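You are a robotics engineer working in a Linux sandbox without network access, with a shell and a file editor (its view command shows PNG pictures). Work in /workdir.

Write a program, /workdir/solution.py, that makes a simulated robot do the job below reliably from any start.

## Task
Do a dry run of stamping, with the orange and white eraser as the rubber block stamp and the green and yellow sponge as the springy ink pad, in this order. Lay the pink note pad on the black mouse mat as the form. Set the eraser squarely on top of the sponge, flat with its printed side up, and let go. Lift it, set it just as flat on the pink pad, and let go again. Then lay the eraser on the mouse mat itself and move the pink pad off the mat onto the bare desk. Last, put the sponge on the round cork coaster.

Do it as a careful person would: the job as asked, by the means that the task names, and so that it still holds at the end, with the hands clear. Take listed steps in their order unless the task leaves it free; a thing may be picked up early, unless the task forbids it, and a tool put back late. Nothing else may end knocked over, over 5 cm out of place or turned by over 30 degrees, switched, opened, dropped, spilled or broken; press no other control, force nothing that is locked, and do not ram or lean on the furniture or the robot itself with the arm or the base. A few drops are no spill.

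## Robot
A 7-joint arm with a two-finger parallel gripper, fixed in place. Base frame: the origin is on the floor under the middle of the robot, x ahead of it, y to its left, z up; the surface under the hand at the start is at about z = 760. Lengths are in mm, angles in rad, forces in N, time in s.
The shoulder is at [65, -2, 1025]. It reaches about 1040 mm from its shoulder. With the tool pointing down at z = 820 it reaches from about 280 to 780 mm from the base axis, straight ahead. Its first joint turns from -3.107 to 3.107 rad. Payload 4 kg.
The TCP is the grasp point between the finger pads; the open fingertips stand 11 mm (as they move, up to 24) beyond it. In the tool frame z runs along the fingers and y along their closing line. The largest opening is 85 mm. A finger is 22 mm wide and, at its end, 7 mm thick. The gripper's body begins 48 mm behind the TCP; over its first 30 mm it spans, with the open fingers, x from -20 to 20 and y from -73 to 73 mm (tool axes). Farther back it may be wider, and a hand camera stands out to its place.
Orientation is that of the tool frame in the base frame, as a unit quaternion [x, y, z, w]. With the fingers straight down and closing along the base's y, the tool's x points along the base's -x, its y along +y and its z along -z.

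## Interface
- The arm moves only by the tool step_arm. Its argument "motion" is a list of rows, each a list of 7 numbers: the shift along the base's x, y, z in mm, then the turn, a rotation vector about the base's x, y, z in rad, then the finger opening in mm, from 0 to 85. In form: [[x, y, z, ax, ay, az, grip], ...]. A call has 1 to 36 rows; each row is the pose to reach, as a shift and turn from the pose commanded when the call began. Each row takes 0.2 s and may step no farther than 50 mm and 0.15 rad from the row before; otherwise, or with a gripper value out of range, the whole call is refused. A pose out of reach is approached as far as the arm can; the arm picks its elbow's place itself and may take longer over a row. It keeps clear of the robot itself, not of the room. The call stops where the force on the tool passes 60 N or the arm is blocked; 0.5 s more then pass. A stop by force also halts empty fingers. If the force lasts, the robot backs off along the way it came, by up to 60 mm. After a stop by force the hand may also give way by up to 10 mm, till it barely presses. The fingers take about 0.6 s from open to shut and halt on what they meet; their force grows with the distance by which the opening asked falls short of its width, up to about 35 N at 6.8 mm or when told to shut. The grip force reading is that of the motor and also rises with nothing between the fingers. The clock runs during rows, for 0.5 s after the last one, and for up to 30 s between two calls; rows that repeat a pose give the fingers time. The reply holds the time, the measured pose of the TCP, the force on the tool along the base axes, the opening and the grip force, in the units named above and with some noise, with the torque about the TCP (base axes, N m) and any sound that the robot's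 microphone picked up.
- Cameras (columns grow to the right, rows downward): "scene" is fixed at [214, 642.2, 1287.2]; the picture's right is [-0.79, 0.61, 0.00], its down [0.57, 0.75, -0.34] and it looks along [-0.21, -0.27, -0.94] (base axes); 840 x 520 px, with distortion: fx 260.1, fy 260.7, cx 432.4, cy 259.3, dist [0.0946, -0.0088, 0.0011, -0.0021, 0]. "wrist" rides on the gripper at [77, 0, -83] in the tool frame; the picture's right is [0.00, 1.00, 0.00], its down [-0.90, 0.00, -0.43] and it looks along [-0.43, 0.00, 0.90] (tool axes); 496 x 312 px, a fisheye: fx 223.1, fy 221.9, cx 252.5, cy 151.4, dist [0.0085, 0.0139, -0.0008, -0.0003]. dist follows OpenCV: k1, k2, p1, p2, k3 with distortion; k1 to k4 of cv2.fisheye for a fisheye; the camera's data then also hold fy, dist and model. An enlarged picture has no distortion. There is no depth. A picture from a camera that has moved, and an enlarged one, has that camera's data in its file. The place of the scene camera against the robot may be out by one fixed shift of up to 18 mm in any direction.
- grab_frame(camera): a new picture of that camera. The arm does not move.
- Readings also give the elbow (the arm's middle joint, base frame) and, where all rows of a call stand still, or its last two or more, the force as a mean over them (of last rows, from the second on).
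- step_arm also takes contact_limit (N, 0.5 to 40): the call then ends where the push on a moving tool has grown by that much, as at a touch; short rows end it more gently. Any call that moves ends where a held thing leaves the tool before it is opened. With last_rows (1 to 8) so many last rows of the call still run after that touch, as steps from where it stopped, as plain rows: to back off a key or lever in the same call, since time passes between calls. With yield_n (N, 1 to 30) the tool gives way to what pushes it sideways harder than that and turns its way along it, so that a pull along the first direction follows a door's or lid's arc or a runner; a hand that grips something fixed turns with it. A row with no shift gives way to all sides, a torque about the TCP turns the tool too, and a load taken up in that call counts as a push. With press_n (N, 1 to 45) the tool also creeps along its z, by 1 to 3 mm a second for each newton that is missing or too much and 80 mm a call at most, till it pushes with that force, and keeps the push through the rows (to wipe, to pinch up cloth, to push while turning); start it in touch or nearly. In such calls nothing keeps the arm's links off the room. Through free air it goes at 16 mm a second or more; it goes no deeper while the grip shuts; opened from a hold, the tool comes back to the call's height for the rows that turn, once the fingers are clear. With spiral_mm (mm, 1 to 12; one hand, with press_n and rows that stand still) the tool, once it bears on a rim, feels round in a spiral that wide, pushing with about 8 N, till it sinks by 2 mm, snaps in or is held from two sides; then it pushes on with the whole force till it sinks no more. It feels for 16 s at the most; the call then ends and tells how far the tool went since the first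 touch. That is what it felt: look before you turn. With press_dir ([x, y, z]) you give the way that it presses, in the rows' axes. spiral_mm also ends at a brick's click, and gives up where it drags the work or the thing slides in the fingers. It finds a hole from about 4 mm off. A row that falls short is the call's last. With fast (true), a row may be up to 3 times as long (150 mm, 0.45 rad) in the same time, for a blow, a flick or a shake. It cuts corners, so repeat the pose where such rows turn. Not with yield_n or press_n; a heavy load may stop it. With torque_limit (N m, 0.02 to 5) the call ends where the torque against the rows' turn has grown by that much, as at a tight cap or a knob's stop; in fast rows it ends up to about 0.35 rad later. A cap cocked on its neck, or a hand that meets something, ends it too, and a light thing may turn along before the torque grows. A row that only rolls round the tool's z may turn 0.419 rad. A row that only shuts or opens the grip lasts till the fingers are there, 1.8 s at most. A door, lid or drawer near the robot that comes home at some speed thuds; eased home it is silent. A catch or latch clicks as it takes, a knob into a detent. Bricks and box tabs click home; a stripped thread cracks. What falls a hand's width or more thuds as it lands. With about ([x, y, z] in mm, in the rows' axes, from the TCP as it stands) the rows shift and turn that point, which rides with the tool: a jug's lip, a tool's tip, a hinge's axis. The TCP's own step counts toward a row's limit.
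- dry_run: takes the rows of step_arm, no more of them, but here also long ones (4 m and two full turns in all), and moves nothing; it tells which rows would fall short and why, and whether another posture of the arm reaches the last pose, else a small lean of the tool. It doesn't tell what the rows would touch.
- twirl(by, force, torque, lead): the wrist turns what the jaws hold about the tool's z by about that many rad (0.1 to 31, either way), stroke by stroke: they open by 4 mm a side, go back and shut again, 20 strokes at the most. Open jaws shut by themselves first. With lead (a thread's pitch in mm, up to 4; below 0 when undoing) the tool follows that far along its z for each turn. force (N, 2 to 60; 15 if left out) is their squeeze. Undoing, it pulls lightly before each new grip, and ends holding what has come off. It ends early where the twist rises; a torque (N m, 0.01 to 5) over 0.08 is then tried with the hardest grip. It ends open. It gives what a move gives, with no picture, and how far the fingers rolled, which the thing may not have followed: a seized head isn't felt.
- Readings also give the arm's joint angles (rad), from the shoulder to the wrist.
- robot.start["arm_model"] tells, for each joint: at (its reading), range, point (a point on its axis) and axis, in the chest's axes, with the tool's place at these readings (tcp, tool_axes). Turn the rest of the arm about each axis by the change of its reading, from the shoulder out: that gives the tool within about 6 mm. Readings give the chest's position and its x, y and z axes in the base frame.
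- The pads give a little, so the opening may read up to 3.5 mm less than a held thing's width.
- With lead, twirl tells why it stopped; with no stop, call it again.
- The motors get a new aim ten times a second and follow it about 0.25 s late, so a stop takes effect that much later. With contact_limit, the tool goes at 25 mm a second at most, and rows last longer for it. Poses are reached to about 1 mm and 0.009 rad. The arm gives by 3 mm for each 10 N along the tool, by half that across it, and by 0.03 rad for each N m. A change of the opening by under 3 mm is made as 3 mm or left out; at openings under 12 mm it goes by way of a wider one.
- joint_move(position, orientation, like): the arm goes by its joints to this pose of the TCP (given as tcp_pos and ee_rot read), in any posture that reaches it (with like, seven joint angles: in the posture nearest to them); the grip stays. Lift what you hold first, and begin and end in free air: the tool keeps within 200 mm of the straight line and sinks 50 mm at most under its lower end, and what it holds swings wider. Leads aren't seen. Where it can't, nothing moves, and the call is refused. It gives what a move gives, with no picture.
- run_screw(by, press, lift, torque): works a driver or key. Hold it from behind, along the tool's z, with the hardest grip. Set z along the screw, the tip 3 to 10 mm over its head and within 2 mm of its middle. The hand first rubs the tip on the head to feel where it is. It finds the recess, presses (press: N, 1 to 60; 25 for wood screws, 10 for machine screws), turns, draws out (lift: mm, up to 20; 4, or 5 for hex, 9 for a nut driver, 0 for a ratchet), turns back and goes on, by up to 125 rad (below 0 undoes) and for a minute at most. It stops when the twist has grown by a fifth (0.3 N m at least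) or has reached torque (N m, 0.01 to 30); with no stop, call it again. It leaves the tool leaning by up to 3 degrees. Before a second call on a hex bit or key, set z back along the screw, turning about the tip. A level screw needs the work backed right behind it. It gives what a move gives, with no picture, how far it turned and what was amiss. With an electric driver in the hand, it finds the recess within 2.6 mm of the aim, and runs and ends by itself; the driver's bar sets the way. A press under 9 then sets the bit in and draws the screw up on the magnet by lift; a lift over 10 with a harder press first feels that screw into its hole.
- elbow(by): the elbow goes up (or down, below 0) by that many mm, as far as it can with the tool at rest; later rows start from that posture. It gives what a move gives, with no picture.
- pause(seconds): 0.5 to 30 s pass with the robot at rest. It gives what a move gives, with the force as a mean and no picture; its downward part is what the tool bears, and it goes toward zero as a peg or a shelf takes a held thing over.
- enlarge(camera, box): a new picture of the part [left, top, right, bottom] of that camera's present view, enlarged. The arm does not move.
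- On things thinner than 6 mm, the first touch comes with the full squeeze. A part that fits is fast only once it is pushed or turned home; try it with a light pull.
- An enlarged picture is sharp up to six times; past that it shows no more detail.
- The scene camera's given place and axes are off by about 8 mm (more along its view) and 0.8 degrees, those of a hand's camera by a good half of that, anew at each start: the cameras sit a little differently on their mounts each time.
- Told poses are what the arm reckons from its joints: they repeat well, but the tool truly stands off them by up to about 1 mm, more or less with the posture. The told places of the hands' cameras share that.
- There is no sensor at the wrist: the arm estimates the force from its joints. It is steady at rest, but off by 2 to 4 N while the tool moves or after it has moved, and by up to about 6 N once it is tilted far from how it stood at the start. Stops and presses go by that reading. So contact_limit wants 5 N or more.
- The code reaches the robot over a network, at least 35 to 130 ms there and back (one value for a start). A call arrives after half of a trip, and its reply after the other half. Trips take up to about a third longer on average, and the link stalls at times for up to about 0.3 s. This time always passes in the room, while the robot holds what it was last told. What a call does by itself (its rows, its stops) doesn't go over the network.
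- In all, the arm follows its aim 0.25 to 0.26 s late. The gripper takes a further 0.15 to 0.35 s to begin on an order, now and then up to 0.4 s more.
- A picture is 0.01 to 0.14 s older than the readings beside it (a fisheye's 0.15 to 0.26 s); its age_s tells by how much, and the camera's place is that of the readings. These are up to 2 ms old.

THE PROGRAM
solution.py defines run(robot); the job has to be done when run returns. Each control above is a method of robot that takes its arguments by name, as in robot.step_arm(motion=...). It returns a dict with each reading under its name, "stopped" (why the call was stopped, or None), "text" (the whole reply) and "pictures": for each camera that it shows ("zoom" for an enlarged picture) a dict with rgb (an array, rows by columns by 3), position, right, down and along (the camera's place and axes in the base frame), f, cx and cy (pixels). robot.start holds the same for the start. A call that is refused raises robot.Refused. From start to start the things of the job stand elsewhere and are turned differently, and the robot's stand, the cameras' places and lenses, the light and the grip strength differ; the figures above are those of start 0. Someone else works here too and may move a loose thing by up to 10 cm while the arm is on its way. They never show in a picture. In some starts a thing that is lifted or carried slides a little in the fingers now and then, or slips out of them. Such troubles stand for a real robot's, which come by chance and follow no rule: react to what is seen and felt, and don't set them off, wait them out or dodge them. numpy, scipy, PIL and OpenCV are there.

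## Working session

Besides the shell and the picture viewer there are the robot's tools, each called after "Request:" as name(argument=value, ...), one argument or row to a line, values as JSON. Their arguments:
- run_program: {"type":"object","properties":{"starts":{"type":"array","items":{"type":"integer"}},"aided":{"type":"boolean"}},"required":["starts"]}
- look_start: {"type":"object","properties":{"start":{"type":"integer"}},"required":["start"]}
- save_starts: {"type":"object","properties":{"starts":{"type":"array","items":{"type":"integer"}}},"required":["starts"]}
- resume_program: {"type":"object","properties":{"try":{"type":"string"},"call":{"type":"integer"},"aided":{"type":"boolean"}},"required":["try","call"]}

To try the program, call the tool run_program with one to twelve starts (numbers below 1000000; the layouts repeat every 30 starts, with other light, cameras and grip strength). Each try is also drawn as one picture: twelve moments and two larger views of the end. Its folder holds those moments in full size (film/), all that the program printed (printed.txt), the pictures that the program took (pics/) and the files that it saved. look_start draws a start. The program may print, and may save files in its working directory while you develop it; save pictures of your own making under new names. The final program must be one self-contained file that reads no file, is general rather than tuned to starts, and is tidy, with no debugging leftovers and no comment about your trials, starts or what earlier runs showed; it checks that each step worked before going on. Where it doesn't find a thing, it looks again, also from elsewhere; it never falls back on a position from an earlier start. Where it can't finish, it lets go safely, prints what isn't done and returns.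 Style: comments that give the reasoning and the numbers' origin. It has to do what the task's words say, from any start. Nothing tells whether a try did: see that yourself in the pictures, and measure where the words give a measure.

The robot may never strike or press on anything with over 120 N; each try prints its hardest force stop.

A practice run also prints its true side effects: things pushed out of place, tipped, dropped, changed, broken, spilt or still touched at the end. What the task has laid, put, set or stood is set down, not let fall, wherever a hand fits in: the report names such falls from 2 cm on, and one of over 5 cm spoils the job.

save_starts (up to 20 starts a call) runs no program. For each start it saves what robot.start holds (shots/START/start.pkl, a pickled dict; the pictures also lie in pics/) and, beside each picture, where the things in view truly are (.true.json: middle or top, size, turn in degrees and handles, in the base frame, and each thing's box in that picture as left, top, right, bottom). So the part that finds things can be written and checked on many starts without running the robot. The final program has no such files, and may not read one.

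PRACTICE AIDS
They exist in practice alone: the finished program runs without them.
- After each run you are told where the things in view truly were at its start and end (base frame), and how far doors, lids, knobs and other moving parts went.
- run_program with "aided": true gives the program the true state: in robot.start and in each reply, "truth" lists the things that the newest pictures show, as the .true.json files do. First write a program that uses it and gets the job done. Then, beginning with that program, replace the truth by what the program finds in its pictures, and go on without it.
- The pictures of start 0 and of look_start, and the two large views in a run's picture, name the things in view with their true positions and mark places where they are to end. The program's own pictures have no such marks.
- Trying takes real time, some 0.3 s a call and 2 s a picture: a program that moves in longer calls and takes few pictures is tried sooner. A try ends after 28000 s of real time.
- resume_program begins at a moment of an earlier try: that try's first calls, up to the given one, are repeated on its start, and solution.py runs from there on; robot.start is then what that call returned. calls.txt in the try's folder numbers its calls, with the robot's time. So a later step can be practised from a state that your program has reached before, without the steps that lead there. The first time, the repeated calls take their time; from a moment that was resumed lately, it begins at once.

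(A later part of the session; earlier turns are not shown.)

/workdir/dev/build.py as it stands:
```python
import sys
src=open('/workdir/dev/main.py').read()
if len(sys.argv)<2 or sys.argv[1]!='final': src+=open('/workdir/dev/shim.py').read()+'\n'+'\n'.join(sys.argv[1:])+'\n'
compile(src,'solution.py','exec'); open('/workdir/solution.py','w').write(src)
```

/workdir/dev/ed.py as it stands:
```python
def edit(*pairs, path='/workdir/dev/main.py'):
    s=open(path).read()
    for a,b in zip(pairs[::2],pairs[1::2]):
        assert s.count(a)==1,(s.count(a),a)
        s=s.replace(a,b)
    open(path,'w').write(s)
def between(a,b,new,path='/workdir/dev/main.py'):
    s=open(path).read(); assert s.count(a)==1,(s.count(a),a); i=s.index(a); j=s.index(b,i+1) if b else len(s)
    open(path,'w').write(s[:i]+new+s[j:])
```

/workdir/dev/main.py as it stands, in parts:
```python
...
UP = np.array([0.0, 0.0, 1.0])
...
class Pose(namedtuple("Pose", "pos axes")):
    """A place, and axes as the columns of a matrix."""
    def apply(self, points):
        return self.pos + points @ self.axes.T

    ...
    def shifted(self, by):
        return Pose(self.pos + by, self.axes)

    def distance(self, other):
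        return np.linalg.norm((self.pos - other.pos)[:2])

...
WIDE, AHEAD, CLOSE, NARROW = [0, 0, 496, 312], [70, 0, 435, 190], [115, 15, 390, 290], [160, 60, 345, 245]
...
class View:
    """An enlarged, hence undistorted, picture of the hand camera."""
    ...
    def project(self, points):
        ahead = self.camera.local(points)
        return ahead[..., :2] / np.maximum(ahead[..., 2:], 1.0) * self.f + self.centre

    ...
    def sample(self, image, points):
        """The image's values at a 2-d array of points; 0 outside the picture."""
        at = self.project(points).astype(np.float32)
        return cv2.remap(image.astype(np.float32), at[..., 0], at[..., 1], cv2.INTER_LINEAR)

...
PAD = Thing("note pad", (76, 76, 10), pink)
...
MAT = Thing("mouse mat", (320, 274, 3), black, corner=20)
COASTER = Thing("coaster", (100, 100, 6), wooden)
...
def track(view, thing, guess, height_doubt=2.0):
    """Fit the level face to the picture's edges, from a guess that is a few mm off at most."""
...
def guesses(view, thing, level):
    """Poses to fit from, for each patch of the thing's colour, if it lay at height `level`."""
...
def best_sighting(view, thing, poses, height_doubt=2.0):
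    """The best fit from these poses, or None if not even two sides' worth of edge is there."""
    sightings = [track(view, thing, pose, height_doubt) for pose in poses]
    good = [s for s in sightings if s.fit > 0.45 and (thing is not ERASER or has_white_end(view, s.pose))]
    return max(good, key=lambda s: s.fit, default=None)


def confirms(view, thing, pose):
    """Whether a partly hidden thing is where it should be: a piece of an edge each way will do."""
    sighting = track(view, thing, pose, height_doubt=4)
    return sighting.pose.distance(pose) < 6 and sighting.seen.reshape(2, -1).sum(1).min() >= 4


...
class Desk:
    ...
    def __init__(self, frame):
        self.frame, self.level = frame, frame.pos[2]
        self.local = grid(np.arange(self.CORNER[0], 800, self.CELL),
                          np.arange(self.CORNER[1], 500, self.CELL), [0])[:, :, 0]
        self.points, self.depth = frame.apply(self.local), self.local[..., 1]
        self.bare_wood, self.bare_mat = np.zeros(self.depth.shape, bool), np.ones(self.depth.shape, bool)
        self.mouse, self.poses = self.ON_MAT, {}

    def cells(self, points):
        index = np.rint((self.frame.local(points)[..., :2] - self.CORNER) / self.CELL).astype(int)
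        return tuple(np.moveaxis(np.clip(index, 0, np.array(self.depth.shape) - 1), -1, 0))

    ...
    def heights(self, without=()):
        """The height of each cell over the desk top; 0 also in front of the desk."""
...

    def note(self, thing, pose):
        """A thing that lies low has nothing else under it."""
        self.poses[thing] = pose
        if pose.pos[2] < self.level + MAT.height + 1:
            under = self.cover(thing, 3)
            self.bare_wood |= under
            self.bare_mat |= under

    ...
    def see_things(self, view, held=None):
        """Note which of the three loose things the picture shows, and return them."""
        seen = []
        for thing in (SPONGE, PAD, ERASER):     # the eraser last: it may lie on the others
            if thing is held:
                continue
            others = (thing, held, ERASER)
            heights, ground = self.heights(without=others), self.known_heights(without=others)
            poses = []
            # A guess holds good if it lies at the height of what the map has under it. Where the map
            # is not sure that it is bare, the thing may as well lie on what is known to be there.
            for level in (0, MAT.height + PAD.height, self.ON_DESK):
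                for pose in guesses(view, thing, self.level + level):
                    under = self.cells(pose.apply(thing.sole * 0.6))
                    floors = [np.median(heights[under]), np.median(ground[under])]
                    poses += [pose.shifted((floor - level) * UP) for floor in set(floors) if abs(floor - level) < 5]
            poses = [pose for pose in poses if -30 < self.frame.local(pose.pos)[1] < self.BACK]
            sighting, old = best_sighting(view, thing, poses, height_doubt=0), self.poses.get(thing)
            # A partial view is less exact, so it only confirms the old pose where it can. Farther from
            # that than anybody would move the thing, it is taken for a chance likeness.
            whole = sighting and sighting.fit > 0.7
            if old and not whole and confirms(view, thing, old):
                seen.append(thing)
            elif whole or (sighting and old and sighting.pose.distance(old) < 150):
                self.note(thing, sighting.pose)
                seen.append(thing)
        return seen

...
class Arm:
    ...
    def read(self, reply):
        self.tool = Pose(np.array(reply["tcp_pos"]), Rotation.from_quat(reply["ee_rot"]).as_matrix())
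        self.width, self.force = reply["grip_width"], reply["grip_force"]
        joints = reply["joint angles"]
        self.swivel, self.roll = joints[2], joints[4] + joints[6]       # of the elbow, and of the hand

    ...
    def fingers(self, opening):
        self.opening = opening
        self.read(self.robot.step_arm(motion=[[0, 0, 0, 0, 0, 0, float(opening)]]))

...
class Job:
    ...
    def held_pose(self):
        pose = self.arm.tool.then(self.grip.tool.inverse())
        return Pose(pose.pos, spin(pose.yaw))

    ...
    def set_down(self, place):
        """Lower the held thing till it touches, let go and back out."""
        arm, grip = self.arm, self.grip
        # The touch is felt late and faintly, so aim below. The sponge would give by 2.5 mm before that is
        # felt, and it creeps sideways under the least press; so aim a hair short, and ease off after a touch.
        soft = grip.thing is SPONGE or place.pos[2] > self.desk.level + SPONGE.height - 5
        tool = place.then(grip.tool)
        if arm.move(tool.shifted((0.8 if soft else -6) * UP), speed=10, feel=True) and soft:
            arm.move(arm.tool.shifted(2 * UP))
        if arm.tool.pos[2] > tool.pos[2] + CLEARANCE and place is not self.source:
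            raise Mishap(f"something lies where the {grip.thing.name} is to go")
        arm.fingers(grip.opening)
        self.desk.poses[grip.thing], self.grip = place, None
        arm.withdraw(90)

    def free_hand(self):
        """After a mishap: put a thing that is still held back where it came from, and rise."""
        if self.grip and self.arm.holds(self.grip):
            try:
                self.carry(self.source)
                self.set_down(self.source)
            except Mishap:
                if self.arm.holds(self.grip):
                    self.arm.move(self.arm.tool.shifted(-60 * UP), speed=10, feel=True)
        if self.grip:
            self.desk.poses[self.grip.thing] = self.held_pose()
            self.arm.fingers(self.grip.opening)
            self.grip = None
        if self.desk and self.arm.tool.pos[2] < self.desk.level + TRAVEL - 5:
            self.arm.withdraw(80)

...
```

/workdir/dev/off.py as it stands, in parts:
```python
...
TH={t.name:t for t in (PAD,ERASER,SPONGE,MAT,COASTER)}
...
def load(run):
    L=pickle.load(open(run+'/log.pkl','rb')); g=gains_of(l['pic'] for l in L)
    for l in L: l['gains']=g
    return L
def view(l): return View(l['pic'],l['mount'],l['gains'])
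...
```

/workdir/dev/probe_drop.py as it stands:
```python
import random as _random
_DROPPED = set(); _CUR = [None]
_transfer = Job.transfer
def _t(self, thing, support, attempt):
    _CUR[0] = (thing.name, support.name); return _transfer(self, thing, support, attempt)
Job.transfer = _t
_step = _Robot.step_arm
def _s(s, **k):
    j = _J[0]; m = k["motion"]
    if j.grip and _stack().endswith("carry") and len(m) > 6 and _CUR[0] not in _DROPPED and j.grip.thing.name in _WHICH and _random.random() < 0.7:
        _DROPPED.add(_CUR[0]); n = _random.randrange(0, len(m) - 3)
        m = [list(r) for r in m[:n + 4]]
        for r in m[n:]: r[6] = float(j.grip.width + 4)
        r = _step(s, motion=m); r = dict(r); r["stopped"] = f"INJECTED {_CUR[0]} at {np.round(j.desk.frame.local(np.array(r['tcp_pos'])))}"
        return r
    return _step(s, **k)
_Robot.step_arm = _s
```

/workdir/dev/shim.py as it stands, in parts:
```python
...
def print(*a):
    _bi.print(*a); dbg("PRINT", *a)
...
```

```bash
cd /workdir && python3 - <<'EOF'
import sys; sys.path.insert(0,'dev')
from ed import edit
edit("""        self.mouse, self.poses = self.ON_MAT, {}
""","""        self.mouse, self.poses = self.ON_MAT, {}
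        self.unseen = set()     # things that have left the hand and not been sighted since
""")
edit("""    def note(self, thing, pose):
        \"\"\"A thing that lies low has nothing else under it.\"\"\"
        self.poses[thing] = pose
""","""    def suppose(self, thing, pose):
        \"\"\"Where to look for a thing that has left the hand.\"\"\"
        self.poses[thing] = pose
        self.unseen.add(thing)

    def note(self, thing, pose):
        \"\"\"Enter a sighting. A thing that lies low has nothing else under it.\"\"\"
        self.poses[thing] = pose
        self.unseen.discard(thing)
""")
edit("""            for level in (0, MAT.height + PAD.height, self.ON_DESK):
                for pose in guesses(view, thing, self.level + level):
                    under = self.cells(pose.apply(thing.sole * 0.6))
                    floors = [np.median(heights[under]), np.median(ground[under])]
                    poses += [pose.shifted((floor - level) * UP) for floor in set(floors) if abs(floor - level) < 5]
""","""            for level in (0, COASTER.height, MAT.height + PAD.height, self.ON_DESK):
                for pose in guesses(view, thing, self.level + level):
                    under = self.cells(pose.apply(thing.sole * 0.6))
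                    rises = {np.median(heights[under]) - level, np.median(ground[under]) - level}
                    poses += [pose.shifted(rise * UP) for rise in rises if -2 < rise < 5]
""")
edit("""            # A partial view is less exact, so it only confirms the old pose where it can. Farther from
            # that than anybody would move the thing, it is taken for a chance likeness.
""","""            # A partial view is less exact, so it only confirms the last sighting where it can. Farther from
            # that than anybody would move the thing, it is taken for a chance likeness.
""")
edit("if old and not whole and confirms(view, thing, old):","if old and not whole and thing not in self.unseen and confirms(view, thing, old):")
edit("""        self.desk.poses[grip.thing], self.grip = place, None
""","""        self.desk.suppose(grip.thing, place)
        self.grip = None
""")
edit("""            self.desk.poses[self.grip.thing] = self.held_pose()
            self.arm.fingers(self.grip.opening)""","""            self.desk.suppose(self.grip.thing, self.held_pose())
            self.arm.fingers(self.grip.opening)""")
EOF
cat dev/off.py; python3 - <<'EOF'
import pickle
L=pickle.load(open('/workdir/runs/038_start169/log.pkl','rb'))
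print([t for t in L[50]['truth'] if t['name'] in('sponge','coaster','eraser')])
EOF
```

```text
import pickle,glob,sys,numpy as np,cv2
sys.path.insert(0,'/workdir/dev')
from main import *
TH={t.name:t for t in (PAD,ERASER,SPONGE,MAT,COASTER)}
def gains_of(pics):
    for p in pics:
        if 290<p['f']<310:
            v=View(p,np.zeros(6),np.ones(3))
            s=best_sighting(v,PAD,[q for q in guesses(v,PAD,DESK_LEVEL) if np.linalg.norm(q.pos-SHOULDER)<REACH],8)
            if s: return white_balance(v,s.pose)
    return np.ones(3)
def load(run):
    L=pickle.load(open(run+'/log.pkl','rb')); g=gains_of(l['pic'] for l in L)
    for l in L: l['gains']=g
    return L
def view(l): return View(l['pic'],l['mount'],l['gains'])
def desk_at(L,i):
    l=L[i]; d=Desk(Pose(*l['frame']))
    for k in L[:i+1]:
        if k['frame'] is not None and not k['held']: d.see_wood(view(k))
    for n,p in l['poses'].items():
        if n=='mouse mat': d.poses[MAT]=Pose(*p)
    for n,p in l['poses'].items():
        if n!='mouse mat': d.note(TH[n],Pose(*p))
    return d
[{'name': 'eraser', 'centre': [635.0, 233.0, 769.0], 'size': [62.0, 22.0, 12.0], 'yaw': -45.0, 'tilt': 0, 'foot_top_z': [763.0, 775.0]}, {'name': 'sponge', 'centre': [61.0, 706.0, 782.0], 'corners': [[84.0, 755.0, 795.0], [8.0, 708.0, 795.0], [39.0, 657.0, 769.0], [115.0, 703.0, 795.0]], 'top_z': 798.0}, {'name': 'coaster', 'centre': [32.0, 691.0, 763.0], 'size': [100.0, 100.0, 6.0], 'yaw': -133.0, 'tilt': 0, 'foot_top_z': [760.0, 766.0]}]
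```

```bash
cd /workdir && cat > dev/t30.py <<'EOF'
import sys; sys.path.insert(0,'/workdir/dev')
from off import *
from collections import defaultdict
from multiprocessing import Pool
N={"note pad":"sticky notes","eraser":"eraser","sponge":"sponge"}
def variants(v,th,p):
    s=track(v,th,p,height_doubt=4); near=s.pose.distance(p)<6
    out={'now':near and s.seen.reshape(2,-1).sum(1).min()>=4}
    col=th.colour(v)
    for d in (3,5,8):
        ends=v.sample(col,s.pose.apply(th.rim+d*th.normals))<0.5
        out[f'd{d}']=near and (s.seen&ends).reshape(2,-1).sum(1).min()>=4
    return out
def one(run):
    rng=np.random.default_rng(1); R=defaultdict(lambda: defaultdict(int))
    L=pickle.load(open(run+'/log.pkl','rb'))
    for l in L:
        if not l['poses'] or not l['truth'] or l['box']!=CLOSE: continue
        if not any(k in l['name'] for k in('pick','bring')): continue
        v=View(l['pic'],l['mount'],l.get('gains',np.ones(3))); T={t['name']:t for t in l['truth']}
        for n,tn in N.items():
            th=TH[n]
            if n not in l['poses'] or tn not in T: continue
            held=l['held']==n
            if held and n=='sponge': continue
            p=Pose(*l['held_pose']) if held else Pose(*l['poses'][n])
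            if np.linalg.norm(p.pos+[0,0,th.height/2]-T[tn]['centre'])>5: continue
            px=v.project(p.pos); 
            if not (100<px[0]<400 and 80<px[1]<420): continue
            if not held and best_sighting(v,th,[p],0) and best_sighting(v,th,[p],0).fit>0.7: kind='whole'
            else: kind='held' if held else 'part'
            for off in (0,12,25):
                a=rng.uniform(0,6.3); q=p.shifted(off*np.array([np.cos(a),np.sin(a),0]))
                k=(n,kind if off==0 else 'any',off); R[k]['n']+=1
                for name,ok in variants(v,th,q).items(): R[k][name]+=bool(ok)
    return {k:dict(v) for k,v in R.items()}
if __name__=='__main__':
    runs=glob.glob('/workdir/runs/038_*')+glob.glob('/workdir/runs/026_*')+glob.glob('/workdir/runs/022_*')+glob.glob('/workdir/runs/016_*')
    R=defaultdict(lambda: defaultdict(int))
    with Pool(4) as P:
        for r in P.map(one,runs):
            for k,v in r.items():
                for a,b in v.items(): R[k][a]+=b
    for k in sorted(R): print(k,dict(R[k]))
EOF
time python3 dev/t30.py
```

```text
('eraser', 'any', 12) {'n': 312, 'now': 226, 'd3': 278, 'd5': 278, 'd8': 278}
('eraser', 'any', 25) {'n': 312, 'now': 72, 'd3': 238, 'd5': 238, 'd8': 238}
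('eraser', 'held', 0) {'n': 171, 'now': 169, 'd3': 169, 'd5': 169, 'd8': 169}
('eraser', 'part', 0) {'n': 23, 'now': 15, 'd3': 19, 'd5': 19, 'd8': 19}
('eraser', 'whole', 0) {'n': 118, 'now': 118, 'd3': 118, 'd5': 118, 'd8': 118}
('note pad', 'any', 12) {'n': 204, 'now': 45, 'd3': 60, 'd5': 60, 'd8': 60}
('note pad', 'any', 25) {'n': 204, 'now': 31, 'd3': 62, 'd5': 62, 'd8': 62}
('note pad', 'held', 0) {'n': 47, 'now': 47, 'd3': 47, 'd5': 47, 'd8': 47}
('note pad', 'part', 0) {'n': 52, 'now': 52, 'd3': 52, 'd5': 52, 'd8': 52}
('note pad', 'whole', 0) {'n': 105, 'now': 105, 'd3': 105, 'd5': 105, 'd8': 105}
('sponge', 'any', 12) {'n': 123, 'now': 44, 'd3': 61, 'd5': 61, 'd8': 61}
('sponge', 'any', 25) {'n': 123, 'now': 19, 'd3': 54, 'd5': 54, 'd8': 54}
('sponge', 'part', 0) {'n': 74, 'now': 74, 'd3': 74, 'd5': 74, 'd8': 74}
('sponge', 'whole', 0) {'n': 49, 'now': 49, 'd3': 49, 'd5': 49, 'd8': 49}
real	0m30.038s
user	0m56.832s
sys	0m1.230s
```

```bash
cd /workdir && grep -n "def sample" -A12 dev/main.py; python3 - <<'EOF'
import re
s=open('/workdir/dev/t30.py').read()
s=s.replace("ends=v.sample(col,s.pose.apply(th.rim+d*th.normals))<0.5","ends=v.sample(col,s.pose.apply(th.rim+d*th.normals)).ravel()<0.5")
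s=s.replace("    return out\n","""    ends=v.sample(col,s.pose.apply(th.rim+3*th.normals)).ravel()<0.5
    out['d3n4']=s.pose.distance(p)<4 and (s.seen&ends).reshape(2,-1).sum(1).min()>=4
    out['d3c6']=near and (s.seen&ends).reshape(2,-1).sum(1).min()>=6
    for d in (5,7):
        o=(v.sample(col,p.apply(th.rim+d*th.normals)).ravel()>0.5)&(v.sample(col,p.apply(th.rim+d*th.normals-th.height*UP)).ravel()>0.5)
        i=v.sample(col,p.apply(th.rim-d*th.normals)).ravel()>0.5
        out[f'spill{d}']=out['now'] and o.sum()<=2
        out[f'only{d}']=o.sum()<=2 and i.reshape(2,-1).sum(1).min()>=4
    return out
""")
open('/workdir/dev/t30.py','w').write(s)
EOF
python3 dev/t30.py
```

```text
130:    def sample(self, image, points):
131-        """The image's values at a 2-d array of points; 0 outside the picture."""
132-        at = self.project(points).astype(np.float32)
133-        return cv2.remap(image.astype(np.float32), at[..., 0], at[..., 1], cv2.INTER_LINEAR)
134-
135-    def grain(self, point):
136-        """The size of a pixel at that point."""
137-        return np.linalg.norm(point - self.camera.pos) / self.f
138-
139-
140-# Colours as (red, blue) log ratios: desk and cork (0.2, -0.48), floor (0.1, -0.1), pad (0.3, 0.05),
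141-# sleeve (0.6, -1), sponge (-0.35, -0.3). The mat has a fifth of the desk's brightness.
142-def wooden(view):
('eraser', 'any', 12) {'n': 312, 'now': 226, 'd3': 8, 'd5': 6, 'd8': 10, 'd3n4': 6, 'd3c6': 4, 'spill5': 7, 'only5': 8, 'spill7': 11, 'only7': 17}
('eraser', 'any', 25) {'n': 312, 'now': 72, 'd3': 0, 'd5': 0, 'd8': 0, 'd3n4': 0, 'd3c6': 0, 'spill5': 0, 'only5': 2, 'spill7': 0, 'only7': 1}
('eraser', 'held', 0) {'n': 171, 'now': 169, 'd3': 168, 'd5': 168, 'd8': 169, 'd3n4': 168, 'd3c6': 165, 'spill5': 127, 'only5': 129, 'spill7': 147, 'only7': 149}
('eraser', 'part', 0) {'n': 23, 'now': 15, 'd3': 11, 'd5': 15, 'd8': 15, 'd3n4': 9, 'd3c6': 8, 'spill5': 15, 'only5': 15, 'spill7': 15, 'only7': 13}
('eraser', 'whole', 0) {'n': 118, 'now': 118, 'd3': 118, 'd5': 118, 'd8': 118, 'd3n4': 118, 'd3c6': 117, 'spill5': 118, 'only5': 118, 'spill7': 118, 'only7': 118}
('note pad', 'any', 12) {'n': 204, 'now': 45, 'd3': 5, 'd5': 6, 'd8': 5, 'd3n4': 1, 'd3c6': 2, 'spill5': 2, 'only5': 3, 'spill7': 1, 'only7': 6}
('note pad', 'any', 25) {'n': 204, 'now': 31, 'd3': 3, 'd5': 4, 'd8': 3, 'd3n4': 1, 'd3c6': 2, 'spill5': 2, 'only5': 2, 'spill7': 2, 'only7': 2}
('note pad', 'held', 0) {'n': 47, 'now': 47, 'd3': 47, 'd5': 47, 'd8': 47, 'd3n4': 47, 'd3c6': 47, 'spill5': 13, 'only5': 13, 'spill7': 12, 'only7': 12}
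('note pad', 'part', 0) {'n': 52, 'now': 52, 'd3': 52, 'd5': 52, 'd8': 52, 'd3n4': 52, 'd3c6': 51, 'spill5': 46, 'only5': 46, 'spill7': 45, 'only7': 45}
('note pad', 'whole', 0) {'n': 105, 'now': 105, 'd3': 105, 'd5': 105, 'd8': 105, 'd3n4': 104, 'd3c6': 105, 'spill5': 104, 'only5': 104, 'spill7': 105, 'only7': 105}
('sponge', 'any', 12) {'n': 123, 'now': 44, 'd3': 2, 'd5': 2, 'd8': 4, 'd3n4': 2, 'd3c6': 2, 'spill5': 7, 'only5': 7, 'spill7': 7, 'only7': 6}
('sponge', 'any', 25) {'n': 123, 'now': 19, 'd3': 0, 'd5': 0, 'd8': 0, 'd3n4': 0, 'd3c6': 0, 'spill5': 0, 'only5': 0, 'spill7': 0, 'only7': 1}
('sponge', 'part', 0) {'n': 74, 'now': 74, 'd3': 74, 'd5': 74, 'd8': 74, 'd3n4': 73, 'd3c6': 74, 'spill5': 74, 'only5': 74, 'spill7': 74, 'only7': 74}
('sponge', 'whole', 0) {'n': 49, 'now': 49, 'd3': 49, 'd5': 49, 'd8': 49, 'd3n4': 49, 'd3c6': 49, 'spill5': 49, 'only5': 49, 'spill7': 49, 'only7': 49}
```

```bash
cd /workdir && python3 - <<'EOF'
import sys; sys.path.insert(0,'dev')
from ed import edit
edit("""    sighting = track(view, thing, pose, height_doubt=4)
    return sighting.pose.distance(pose) < 6 and sighting.seen.reshape(2, -1).sum(1).min() >= 4
""","""    sighting = track(view, thing, pose, height_doubt=4)
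    # Print and grain make edges too, so only those count at which the colour ends.
    ends = view.sample(thing.colour(view), sighting.pose.apply(thing.rim + 5 * thing.normals)[None])[0] < 0.5
    return sighting.pose.distance(pose) < 6 and (sighting.seen & ends).reshape(2, -1).sum(1).min() >= 4
""")
EOF
python3 dev/build.py "_WHICH=('eraser','sponge')" "$(cat dev/probe_drop.py)"
```

```text
(no output)
```

Request:
run_program(
  starts=[165,169,170,171,172,173],
  aided=true,
)

```text
start 165: the program ran to its end; ended at 460 s after 244 calls; force stops 0; side effects: key shift was pressed out of turn; sponge doesn't lie flat; picture: runs/039_start165/film.png
truly, at the start (base frame, mm): sticky notes middle [350.0, 350.0, 765.0], turned -45.0 degrees; mouse mat middle [611.0, 268.0, 761.0], turned -46.0 degrees; eraser middle [199.0, 491.0, 766.0], turned -117.0 degrees; sponge middle [700.0, 276.0, 779.0]; plywood desk top [601.0, 460.0, 760.0], turned -45.0 degrees; coaster middle [95.0, 711.0, 763.0], turned -45.0 degrees; number pad dot key middle [420.0, 372.0, 785.0], slid to -0.0 (shut 0.0, open 4.0); number pad zero key middle [400.0, 392.0, 785.0], slid to -0.0 (shut 0.0, open 4.0); number pad enter key middle [440.0, 366.0, 786.0], slid to -0.0 (shut 0.0, open 4.0); number pad three key middle [433.0, 386.0, 786.0], slid to -0.0 (shut 0.0, open 4.0); right key middle [376.0, 415.0, 785.0], slid to -0.0 (shut 0.0, open 4.0); number pad two key middle [420.0, 399.0, 786.0], slid to -0.0 (shut 0.0, open 4.0); number pad one key middle [406.0, 412.0, 786.0], slid to -0.0 (shut 0.0, open 4.0); down key middle [362.0, 429.0, 785.0], slid to -0.0 (shut 0.0, open 4.0); number pad six key middle [447.0, 399.0, 787.0], slid to -0.0 (shut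 0.0, open 4.0); number pad five key middle [433.0, 413.0, 787.0], slid to -0.0 (shut 0.0, open 4.0)
truly, at the end (base frame, mm): sticky notes middle [353.0, 347.0, 765.0], turned -44.0 degrees; mouse mat middle [611.0, 268.0, 761.0], turned -46.0 degrees; eraser middle [636.0, 238.0, 769.0], turned 136.0 degrees; sponge middle [124.0, 684.0, 793.0]; plywood desk top [601.0, 460.0, 760.0], turned -45.0 degrees; coaster middle [87.0, 718.0, 763.0], turned -44.0 degrees; ctrl key middle [143.0, 644.0, 785.0], slid to -0.0 (shut 0.0, open 4.0); shift key middle [163.0, 651.0, 786.0], slid to -0.0 (shut 0.0, open 4.0); sys key middle [160.0, 627.0, 785.0], slid to -0.0 (shut 0.0, open 4.0); caps key middle [173.0, 668.0, 787.0], slid to -0.0 (shut 0.0, open 4.0); alt key middle [177.0, 610.0, 785.0], slid to -0.0 (shut 0.0, open 4.0); z key middle [185.0, 629.0, 786.0], slid to -0.0 (shut 0.0, open 4.0); tab key middle [185.0, 683.0, 788.0], slid to -0.0 (shut 0.0, open 4.0); a key middle [192.0, 649.0, 787.0], slid to -0.0 (shut 0.0, open 4.0); q key middle [202.0, 666.0, 788.0], slid to -0.0 (shut 0.0, open 4.0); x key middle [199.0, 616.0, 786.0], slid to -0.0 (shut 0.0, open 4.0)
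truly, parts that move: number pad dot key slides from 0 (shut) to 4 (open) mm: -0 at the start, -0 to -0 on the way, -0 at the end; number pad zero key slides from 0 (shut) to 4 (open) mm: -0 at the start, -0 to -0 on the way, -0 at the end; number pad enter key slides from 0 (shut) to 4 (open) mm: -0 at the start, -0 to -0 on the way, -0 at the end; number pad three key slides from 0 (shut) to 4 (open) mm: -0 at the start, -0 to -0 on the way, -0 at the end; right key slides from 0 (shut) to 4 (open) mm: -0 at the start, -0 to -0 on the way, -0 at the end; number pad two key slides from 0 (shut) to 4 (open) mm: -0 at the start, -0 to -0 on the way, -0 at the end; number pad one key slides from 0 (shut) to 4 (open) mm: -0 at the start, -0 to -0 on the way, -0 at the end; down key slides from 0 (shut) to 4 (open) mm: -0 at the start, -0 to -0 on the way, -0 at the end
Mishap: the eraser is no longer where it was
Mishap: INJECTED ('eraser', 'sponge') at [285. 100.  55.]
Mishap: INJECTED ('eraser', 'note pad') at [279.  85.  54.]
Mishap: INJECTED ('eraser', 'mouse mat') at [281. 165.  42.]
Mishap: INJECTED ('sponge', 'coaster') at [-413.  117.   75.]
Mishap: the fingers met something beside the sponge
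Mishap: the fingers met something beside the sponge
Mishap: the fingers met something beside the sponge
Mishap: the fingers met something beside the sponge
Mishap: the fingers met something beside the sponge
Mishap: the fingers met something beside the sponge
Mishap: the fingers met something beside the sponge
Stopped: gave up after 8 attempts
Not done: sponge onto coaster

start 169: the program ran to its end; ended at 403 s after 214 calls; force stops 0; side effects: sponge was dropped, not set down; sponge was let fall 6 cm into its place; picture: runs/039_start169/film.png
truly, at the start (base frame, mm): sticky notes middle [350.0, 350.0, 765.0], turned -45.0 degrees; mouse mat middle [611.0, 268.0, 761.0], turned -46.0 degrees; eraser middle [257.0, 460.0, 766.0], turned -58.0 degrees; sponge middle [700.0, 276.0, 779.0]; plywood desk top [601.0, 460.0, 760.0], turned -45.0 degrees; coaster middle [35.0, 691.0, 763.0], turned -134.0 degrees; down key middle [362.0, 429.0, 785.0], slid to -0.0 (shut 0.0, open 4.0); right key middle [376.0, 415.0, 785.0], slid to -0.0 (shut 0.0, open 4.0); left key middle [349.0, 442.0, 785.0], slid to -0.0 (shut 0.0, open 4.0); number pad zero key middle [400.0, 392.0, 785.0], slid to -0.0 (shut 0.0, open 4.0); second ctrl key middle [330.0, 460.0, 785.0], slid to -0.0 (shut 0.0, open 4.0); up key middle [375.0, 442.0, 786.0], slid to -0.0 (shut 0.0, open 4.0); number pad one key middle [406.0, 412.0, 786.0], slid to -0.0 (shut 0.0, open 4.0); number pad dot key middle [420.0, 372.0, 785.0], slid to -0.0 (shut 0.0, open 4.0); menu key middle [313.0, 477.0, 785.0], slid to -0.0 (shut 0.0, open 4.0); number pad two key middle [420.0, 399.0, 786.0], slid to -0.0 (shut 0.0, open 4.0)
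truly, at the end (base frame, mm): sticky notes middle [354.0, 348.0, 765.0], turned -45.0 degrees; mouse mat middle [611.0, 268.0, 761.0], turned -46.0 degrees; eraser middle [629.0, 237.0, 769.0], turned -45.0 degrees; sponge middle [43.0, 692.0, 782.0]; plywood desk top [601.0, 460.0, 760.0], turned -45.0 degrees; coaster middle [35.0, 691.0, 763.0], turned -134.0 degrees; right mouse button middle [565.0, 309.0, 789.0], slid to -0.0 (shut 0.0, open 1.0); scroll wheel middle [554.0, 319.0, 786.0], turned to -0.0 degrees (shut 0.0, open 360.0); computer mouse middle [533.0, 294.0, 783.0], turned -45.0 degrees; left mouse button middle [542.0, 329.0, 789.0], slid to -0.0 (shut 0.0, open 1.0); back thumb button middle [506.0, 311.0, 784.0], slid to -0.0 (shut 0.0, open 1.0); forward thumb button middle [517.0, 323.0, 784.0], slid to -0.0 (shut 0.0, open 1.0); number pad enter key middle [440.0, 366.0, 786.0], slid to -0.0 (shut 0.0, open 4.0); number pad plus key middle [467.0, 393.0, 788.0], slid to -0.0 (shut 0.0, open 4.0); number pad minus key middle [487.0, 413.0, 790.0], slid to -0.0 (shut 0.0, open 4.0); lock key middle [504.0, 430.0, 791.0], slid to -0.0 (shut 0.0, open 4.0)
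truly, parts that move: down key slides from 0 (shut) to 4 (open) mm: -0 at the start, -0 to -0 on the way, -0 at the end; right key slides from 0 (shut) to 4 (open) mm: -0 at the start, -0 to -0 on the way, -0 at the end; left key slides from 0 (shut) to 4 (open) mm: -0 at the start, -0 to -0 on the way, -0 at the end; number pad zero key slides from 0 (shut) to 4 (open) mm: -0 at the start, -0 to -0 on the way, -0 at the end; second ctrl key slides from 0 (shut) to 4 (open) mm: -0 at the start, -0 to -0 on the way, -0 at the end; up key slides from 0 (shut) to 4 (open) mm: -0 at the start, -0 to -0 on the way, -0 at the end; number pad one key slides from 0 (shut) to 4 (open) mm: -0 at the start, -0 to -0 on the way, -0 at the end; number pad dot key slides from 0 (shut) to 4 (open) mm: -0 at the start, -0 to -0 on the way, -0 at the end
Mishap: INJECTED ('eraser', 'sponge') at [292.  98.  48.]
Mishap: INJECTED ('eraser', 'mouse mat') at [277. 149.  51.]
Mishap: the eraser is not in the fingers
Mishap: INJECTED ('sponge', 'coaster') at [ 50. 198.  77.]
Mishap: the sponge does not lie as it should on the coaster
Done.

start 170: the program ran to its end; ended at 432 s after 227 calls; force stops 0; side effects: key f2 was pressed out of turn; key f3 was pressed out of turn; key was pressed out of turn; picture: runs/039_start170/film.png
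truly, at the start (base frame, mm): sticky notes middle [350.0, 350.0, 765.0], turned -45.0 degrees; mouse mat middle [611.0, 268.0, 761.0], turned -46.0 degrees; eraser middle [193.0, 514.0, 766.0], turned -43.0 degrees; sponge middle [700.0, 276.0, 779.0]; plywood desk top [601.0, 460.0, 760.0], turned -45.0 degrees; coaster middle [226.0, 866.0, 763.0], turned 48.0 degrees; computer mouse middle [533.0, 294.0, 783.0], turned -45.0 degrees; forward thumb button middle [517.0, 323.0, 784.0], slid to -0.0 (shut 0.0, open 1.0); left mouse button middle [542.0, 329.0, 789.0], slid to -0.0 (shut 0.0, open 1.0); right mouse button middle [565.0, 309.0, 789.0], slid to -0.0 (shut 0.0, open 1.0); scroll wheel middle [553.0, 319.0, 786.0], turned to -0.0 degrees (shut 0.0, open 360.0); number pad enter key middle [440.0, 366.0, 786.0], slid to -0.0 (shut 0.0, open 4.0); number pad dot key middle [420.0, 372.0, 785.0], slid to -0.0 (shut 0.0, open 4.0); number pad three key middle [433.0, 386.0, 786.0], slid to -0.0 (shut 0.0, open 4.0); number pad plus key middle [467.0, 393.0, 788.0], slid to -0.0 (shut 0.0, open 4.0); number pad six key middle [446.0, 399.0, 787.0], slid to -0.0 (shut 0.0, open 4.0)
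truly, at the end (base frame, mm): sticky notes middle [353.0, 347.0, 765.0], turned -44.0 degrees; mouse mat middle [611.0, 268.0, 761.0], turned -46.0 degrees; eraser middle [629.0, 238.0, 769.0], turned -44.0 degrees; sponge middle [215.0, 697.0, 812.0]; plywood desk top [601.0, 460.0, 760.0], turned -45.0 degrees; coaster middle [226.0, 866.0, 763.0], turned 48.0 degrees; caps key middle [170.0, 665.0, 787.0], slid to -0.0 (shut 0.0, open 4.0); a key middle [189.0, 647.0, 787.0], slid to -0.0 (shut 0.0, open 4.0); shift key middle [160.0, 648.0, 786.0], slid to -0.0 (shut 0.0, open 4.0); s key middle [202.0, 634.0, 787.0], slid to -0.0 (shut 0.0, open 4.0); three key middle [232.0, 658.0, 790.0], slid to -0.0 (shut 0.0, open 4.0); z key middle [182.0, 627.0, 786.0], slid to -0.0 (shut 0.0, open 4.0); e key middle [226.0, 638.0, 788.0], slid to -0.0 (shut 0.0, open 4.0); function two key middle [249.0, 675.0, 791.0], slid to -0.0 (shut 0.0, open 4.0); d key middle [216.0, 621.0, 787.0], slid to -0.0 (shut 0.0, open 4.0); sys key middle [157.0, 625.0, 785.0], slid to -0.0 (shut 0.0, open 4.0)
truly, parts that move: forward thumb button slides from 0 (shut) to 1 (open) mm: -0 at the start, -0 to -0 on the way, -0 at the end; left mouse button slides from 0 (shut) to 1 (open) mm: -0 at the start, -0 to -0 on the way, -0 at the end; right mouse button slides from 0 (shut) to 1 (open) mm: -0 at the start, -0 to -0 on the way, -0 at the end; scroll wheel turns from 0 (shut) to 360 (open) degrees: -0 at the start, -0 to -0 on the way, -0 at the end; number pad enter key slides from 0 (shut) to 4 (open) mm: -0 at the start, -0 to -0 on the way, -0 at the end; number pad dot key slides from 0 (shut) to 4 (open) mm: -0 at the start, -0 to -0 on the way, -0 at the end; number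 pad three key slides from 0 (shut) to 4 (open) mm: -0 at the start, -0 to -0 on the way, -0 at the end; number pad plus key slides from 0 (shut) to 4 (open) mm: -0 at the start, -0 to -0 on the way, -0 at the end
Mishap: INJECTED ('eraser', 'sponge') at [-55.  54.  41.]
Mishap: INJECTED ('eraser', 'mouse mat') at [282. 160.  42.]
Mishap: stopped in row 5: the held thing left the tool; the commanded pose is now the measured one
Mishap: INJECTED ('sponge', 'coaster') at [-340.  204.   75.]
Mishap: the sponge is no longer where it was
Mishap: the sponge is no longer where it was
Mishap: the fingers met something beside the sponge
Mishap: the fingers met something beside the sponge
Mishap: the fingers met something beside the sponge
Mishap: the sponge is no longer where it was
Mishap: the fingers met something beside the sponge
Stopped: gave up after 8 attempts
Not done: sponge onto coaster

start 171: the program ran to its end; ended at 469 s after 242 calls; force stops 0; side effects: none; picture: runs/039_start171/film.png
truly, at the start (base frame, mm): sticky notes middle [279.0, 350.0, 765.0], turned -45.0 degrees; mouse mat middle [540.0, 268.0, 761.0], turned -46.0 degrees; eraser middle [191.0, 431.0, 766.0], turned -45.0 degrees; sponge middle [629.0, 276.0, 779.0]; plywood desk top [530.0, 460.0, 760.0], turned -45.0 degrees; coaster middle [4.0, 716.0, 763.0], turned 41.0 degrees; second ctrl key middle [259.0, 461.0, 785.0], slid to -0.0 (shut 0.0, open 4.0); menu key middle [242.0, 477.0, 785.0], slid to -0.0 (shut 0.0, open 4.0); left key middle [278.0, 442.0, 785.0], slid to -0.0 (shut 0.0, open 4.0); fn key middle [225.0, 494.0, 785.0], slid to -0.0 (shut 0.0, open 4.0); down key middle [291.0, 429.0, 785.0], slid to -0.0 (shut 0.0, open 4.0); second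 shift key middle [262.0, 484.0, 786.0], slid to -0.0 (shut 0.0, open 4.0); right key middle [305.0, 416.0, 785.0], slid to -0.0 (shut 0.0, open 4.0); second alt key middle [208.0, 511.0, 785.0], slid to -0.0 (shut 0.0, open 4.0); up key middle [305.0, 442.0, 786.0], slid to -0.0 (shut 0.0, open 4.0); slash key middle [237.0, 509.0, 786.0], slid to -0.0 (shut 0.0, open 4.0)
truly, at the end (base frame, mm): sticky notes middle [285.0, 347.0, 765.0], turned -45.0 degrees; mouse mat middle [540.0, 268.0, 761.0], turned -46.0 degrees; eraser middle [561.0, 236.0, 769.0], turned -45.0 degrees; sponge middle [9.0, 717.0, 782.0]; plywood desk top [530.0, 460.0, 760.0], turned -45.0 degrees; coaster middle [4.0, 716.0, 763.0], turned 41.0 degrees; right mouse button middle [494.0, 309.0, 789.0], slid to -0.0 (shut 0.0, open 1.0); scroll wheel middle [483.0, 319.0, 786.0], turned to -0.0 degrees (shut 0.0, open 360.0); computer mouse middle [462.0, 294.0, 783.0], turned -45.0 degrees; left mouse button middle [471.0, 329.0, 789.0], slid to -0.0 (shut 0.0, open 1.0); forward thumb button middle [446.0, 323.0, 784.0], slid to -0.0 (shut 0.0, open 1.0); number pad enter key middle [369.0, 366.0, 786.0], slid to -0.0 (shut 0.0, open 4.0); number pad plus key middle [396.0, 393.0, 788.0], slid to -0.0 (shut 0.0, open 4.0); number pad minus key middle [416.0, 413.0, 790.0], slid to -0.0 (shut 0.0, open 4.0); lock key middle [433.0, 430.0, 791.0], slid to -0.0 (shut 0.0, open 4.0); monitor power button middle [635.0, 447.0, 945.0], slid to -0.0 (shut 0.0, open 2.0)
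truly, parts that move: second ctrl key slides from 0 (shut) to 4 (open) mm: -0 at the start, -0 to -0 on the way, -0 at the end; menu key slides from 0 (shut) to 4 (open) mm: -0 at the start, -0 to -0 on the way, -0 at the end; left key slides from 0 (shut) to 4 (open) mm: -0 at the start, -0 to -0 on the way, -0 at the end; fn key slides from 0 (shut) to 4 (open) mm: -0 at the start, -0 to -0 on the way, -0 at the end; down key slides from 0 (shut) to 4 (open) mm: -0 at the start, -0 to -0 on the way, -0 at the end; second shift key slides from 0 (shut) to 4 (open) mm: -0 at the start, -0 to -0 on the way, -0 at the end; right key slides from 0 (shut) to 4 (open) mm: -0 at the start, -0 to -0 on the way, -0 at the end; second alt key slides from 0 (shut) to 4 (open) mm: -0 at the start, -0 to -0 on the way, -0 at the end
Mishap: the eraser is no longer where it was
Mishap: INJECTED ('eraser', 'sponge') at [-51.  59.  48.]
Mishap: INJECTED ('eraser', 'note pad') at [295. 105.  53.]
Mishap: the fingers met something beside the eraser
Mishap: the fingers met something beside the eraser
Mishap: the fingers met something beside the eraser
Mishap: the fingers met something beside the eraser
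Mishap: INJECTED ('eraser', 'mouse mat') at [284. 164.  42.]
Mishap: INJECTED ('sponge', 'coaster') at [-57. 178.  77.]
Done.

start 172: the program ran to its end; ended at 348 s after 181 calls; force stops 0; side effects: eraser tipped; picture: runs/039_start172/film.png
truly, at the start (base frame, mm): sticky notes middle [445.0, 50.0, 765.0], turned -90.0 degrees; mouse mat middle [571.0, -193.0, 761.0], turned -91.0 degrees; eraser middle [428.0, 311.0, 766.0], turned 34.0 degrees; sponge middle [640.0, -250.0, 779.0]; plywood desk top [700.0, -50.0, 760.0], turned -90.0 degrees; coaster middle [478.0, 510.0, 763.0], turned -96.0 degrees; slash key middle [527.0, 192.0, 786.0], slid to -0.0 (shut 0.0, open 4.0); second shift key middle [528.0, 157.0, 786.0], slid to -0.0 (shut 0.0, open 4.0); menu key middle [509.0, 166.0, 785.0], slid to -0.0 (shut 0.0, open 4.0); quote key middle [547.0, 183.0, 787.0], slid to -0.0 (shut 0.0, open 4.0); fn key middle [508.0, 190.0, 785.0], slid to -0.0 (shut 0.0, open 4.0); enter key middle [547.0, 152.0, 787.0], slid to -0.0 (shut 0.0, open 4.0); semicolon key middle [546.0, 202.0, 787.0], slid to -0.0 (shut 0.0, open 4.0); dot key middle [527.0, 211.0, 786.0], slid to -0.0 (shut 0.0, open 4.0); second ctrl key middle [509.0, 142.0, 785.0], slid to -0.0 (shut 0.0, open 4.0); bracket close key middle [566.0, 169.0, 788.0], slid to -0.0 (shut 0.0, open 4.0)
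truly, at the end (base frame, mm): sticky notes middle [489.0, -232.0, 768.0], turned -90.0 degrees; mouse mat middle [572.0, -193.0, 761.0], turned -91.0 degrees; eraser middle [490.0, -233.0, 784.0], turned 86.0 degrees; sponge middle [640.0, -250.0, 779.0]; plywood desk top [700.0, -50.0, 760.0], turned -90.0 degrees; coaster middle [478.0, 510.0, 763.0], turned -96.0 degrees; right mouse button middle [568.0, -131.0, 789.0], slid to -0.0 (shut 0.0, open 1.0); computer mouse middle [535.0, -119.0, 783.0], turned -90.0 degrees; left mouse button middle [566.0, -101.0, 789.0], slid to -0.0 (shut 0.0, open 1.0); number pad enter key middle [520.0, -3.0, 786.0], slid to -0.0 (shut 0.0, open 4.0); number pad plus key middle [558.0, -3.0, 788.0], slid to -0.0 (shut 0.0, open 4.0); number pad minus key middle [586.0, -2.0, 790.0], slid to -0.0 (shut 0.0, open 4.0); number pad dot key middle [510.0, 16.0, 785.0], slid to -0.0 (shut 0.0, open 4.0); number pad three key middle [529.0, 16.0, 786.0], slid to -0.0 (shut 0.0, open 4.0); number pad six key middle [548.0, 16.0, 787.0], slid to -0.0 (shut 0.0, open 4.0); lock key middle [610.0, -2.0, 791.0], slid to -0.0 (shut 0.0, open 4.0)
truly, parts that move: slash key slides from 0 (shut) to 4 (open) mm: -0 at the start, -0 to -0 on the way, -0 at the end; second shift key slides from 0 (shut) to 4 (open) mm: -0 at the start, -0 to -0 on the way, -0 at the end; menu key slides from 0 (shut) to 4 (open) mm: -0 at the start, -0 to -0 on the way, -0 at the end; quote key slides from 0 (shut) to 4 (open) mm: -0 at the start, -0 to -0 on the way, -0 at the end; fn key slides from 0 (shut) to 4 (open) mm: -0 at the start, -0 to -0 on the way, -0 at the end; enter key slides from 0 (shut) to 4 (open) mm: -0 at the start, -0 to -0 on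 the way, -0 at the end; semicolon key slides from 0 (shut) to 4 (open) mm: -0 at the start, -0 to -0 on the way, -0 at the end; dot key slides from 0 (shut) to 4 (open) mm: -0 at the start, -0 to -0 on the way, -0 at the end
Mishap: INJECTED ('eraser', 'note pad') at [300. 166.  70.]
Mishap: the eraser is no longer where it was
Mishap: the eraser is not in the fingers
Mishap: the eraser is not in the fingers
Mishap: the eraser is no longer where it was
Mishap: the eraser is no longer where it was
Mishap: the eraser is no longer where it was
Mishap: the eraser is not in the fingers
Mishap: the eraser is not in the fingers
Stopped: gave up after 8 attempts
Not done: eraser onto mouse mat, note pad onto bare desk, sponge onto coaster

start 173: the program ran to its end; ended at 376 s after 191 calls; force stops 0; side effects: none; picture: runs/039_start173/film.png
truly, at the start (base frame, mm): sticky notes middle [315.0, 456.0, 765.0], turned -45.0 degrees; mouse mat middle [576.0, 374.0, 761.0], turned -46.0 degrees; eraser middle [211.0, 546.0, 766.0], turned -136.0 degrees; sponge middle [665.0, 382.0, 779.0]; plywood desk top [566.0, 566.0, 760.0], turned -45.0 degrees; coaster middle [77.0, 866.0, 763.0], turned -136.0 degrees; fn key middle [260.0, 600.0, 785.0], slid to -0.0 (shut 0.0, open 4.0); second alt key middle [243.0, 617.0, 785.0], slid to -0.0 (shut 0.0, open 4.0); menu key middle [277.0, 583.0, 785.0], slid to -0.0 (shut 0.0, open 4.0); second ctrl key middle [294.0, 566.0, 785.0], slid to -0.0 (shut 0.0, open 4.0); left key middle [313.0, 548.0, 785.0], slid to -0.0 (shut 0.0, open 4.0); space key middle [192.0, 667.0, 785.0], slid to -0.0 (shut 0.0, open 4.0); down key middle [327.0, 535.0, 785.0], slid to -0.0 (shut 0.0, open 4.0); slash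 key middle [272.0, 615.0, 786.0], slid to -0.0 (shut 0.0, open 4.0); dot key middle [259.0, 628.0, 786.0], slid to -0.0 (shut 0.0, open 4.0); comma key middle [245.0, 642.0, 786.0], slid to -0.0 (shut 0.0, open 4.0)
truly, at the end (base frame, mm): sticky notes middle [320.0, 455.0, 765.0], turned -45.0 degrees; mouse mat middle [576.0, 374.0, 761.0], turned -46.0 degrees; eraser middle [605.0, 340.0, 769.0], turned 136.0 degrees; sponge middle [78.0, 865.0, 782.0]; plywood desk top [566.0, 566.0, 760.0], turned -45.0 degrees; coaster middle [77.0, 866.0, 763.0], turned -136.0 degrees; right mouse button middle [530.0, 415.0, 789.0], slid to -0.0 (shut 0.0, open 1.0); scroll wheel middle [518.0, 425.0, 786.0], turned to -0.0 degrees (shut 0.0, open 360.0); computer mouse middle [498.0, 400.0, 783.0], turned -45.0 degrees; left mouse button middle [507.0, 435.0, 789.0], slid to -0.0 (shut 0.0, open 1.0); forward thumb button middle [482.0, 429.0, 784.0], slid to -0.0 (shut 0.0, open 1.0); number pad plus key middle [432.0, 499.0, 788.0], slid to -0.0 (shut 0.0, open 4.0); number pad enter key middle [405.0, 472.0, 786.0], slid to -0.0 (shut 0.0, open 4.0); computer glass door middle [799.0, 331.0, 996.0], turned to 0.0 degrees (shut 0.0, open 48.0); number pad minus key middle [452.0, 519.0, 790.0], slid to -0.0 (shut 0.0, open 4.0); monitor power button middle [671.0, 553.0, 945.0], slid to -0.0 (shut 0.0, open 2.0)
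truly, parts that move: fn key slides from 0 (shut) to 4 (open) mm: -0 at the start, -0 to -0 on the way, -0 at the end; second alt key slides from 0 (shut) to 4 (open) mm: -0 at the start, -0 to -0 on the way, -0 at the end; menu key slides from 0 (shut) to 4 (open) mm: -0 at the start, -0 to -0 on the way, -0 at the end; second ctrl key slides from 0 (shut) to 4 (open) mm: -0 at the start, -0 to -0 on the way, -0 at the end; left key slides from 0 (shut) to 4 (open) mm: -0 at the start, -0 to -0 on the way, -0 at the end; space key slides from 0 (shut) to 4 (open) mm: -0 at the start, -0 to -0 on the way, -0 at the end; down key slides from 0 (shut) to 4 (open) mm: -0 at the start, -0 to -0 on the way, -0 at the end; slash key slides from 0 (shut) to 4 (open) mm: -0 at the start, -0 to -0 on the way, -0 at the end
Mishap: INJECTED ('eraser', 'sponge') at [77. 37. 39.]
Mishap: INJECTED ('eraser', 'note pad') at [289.  84.  48.]
Mishap: INJECTED ('eraser', 'mouse mat') at [288. 153.  52.]
Mishap: INJECTED ('sponge', 'coaster') at [ 95. 251.  76.]
Done.
```

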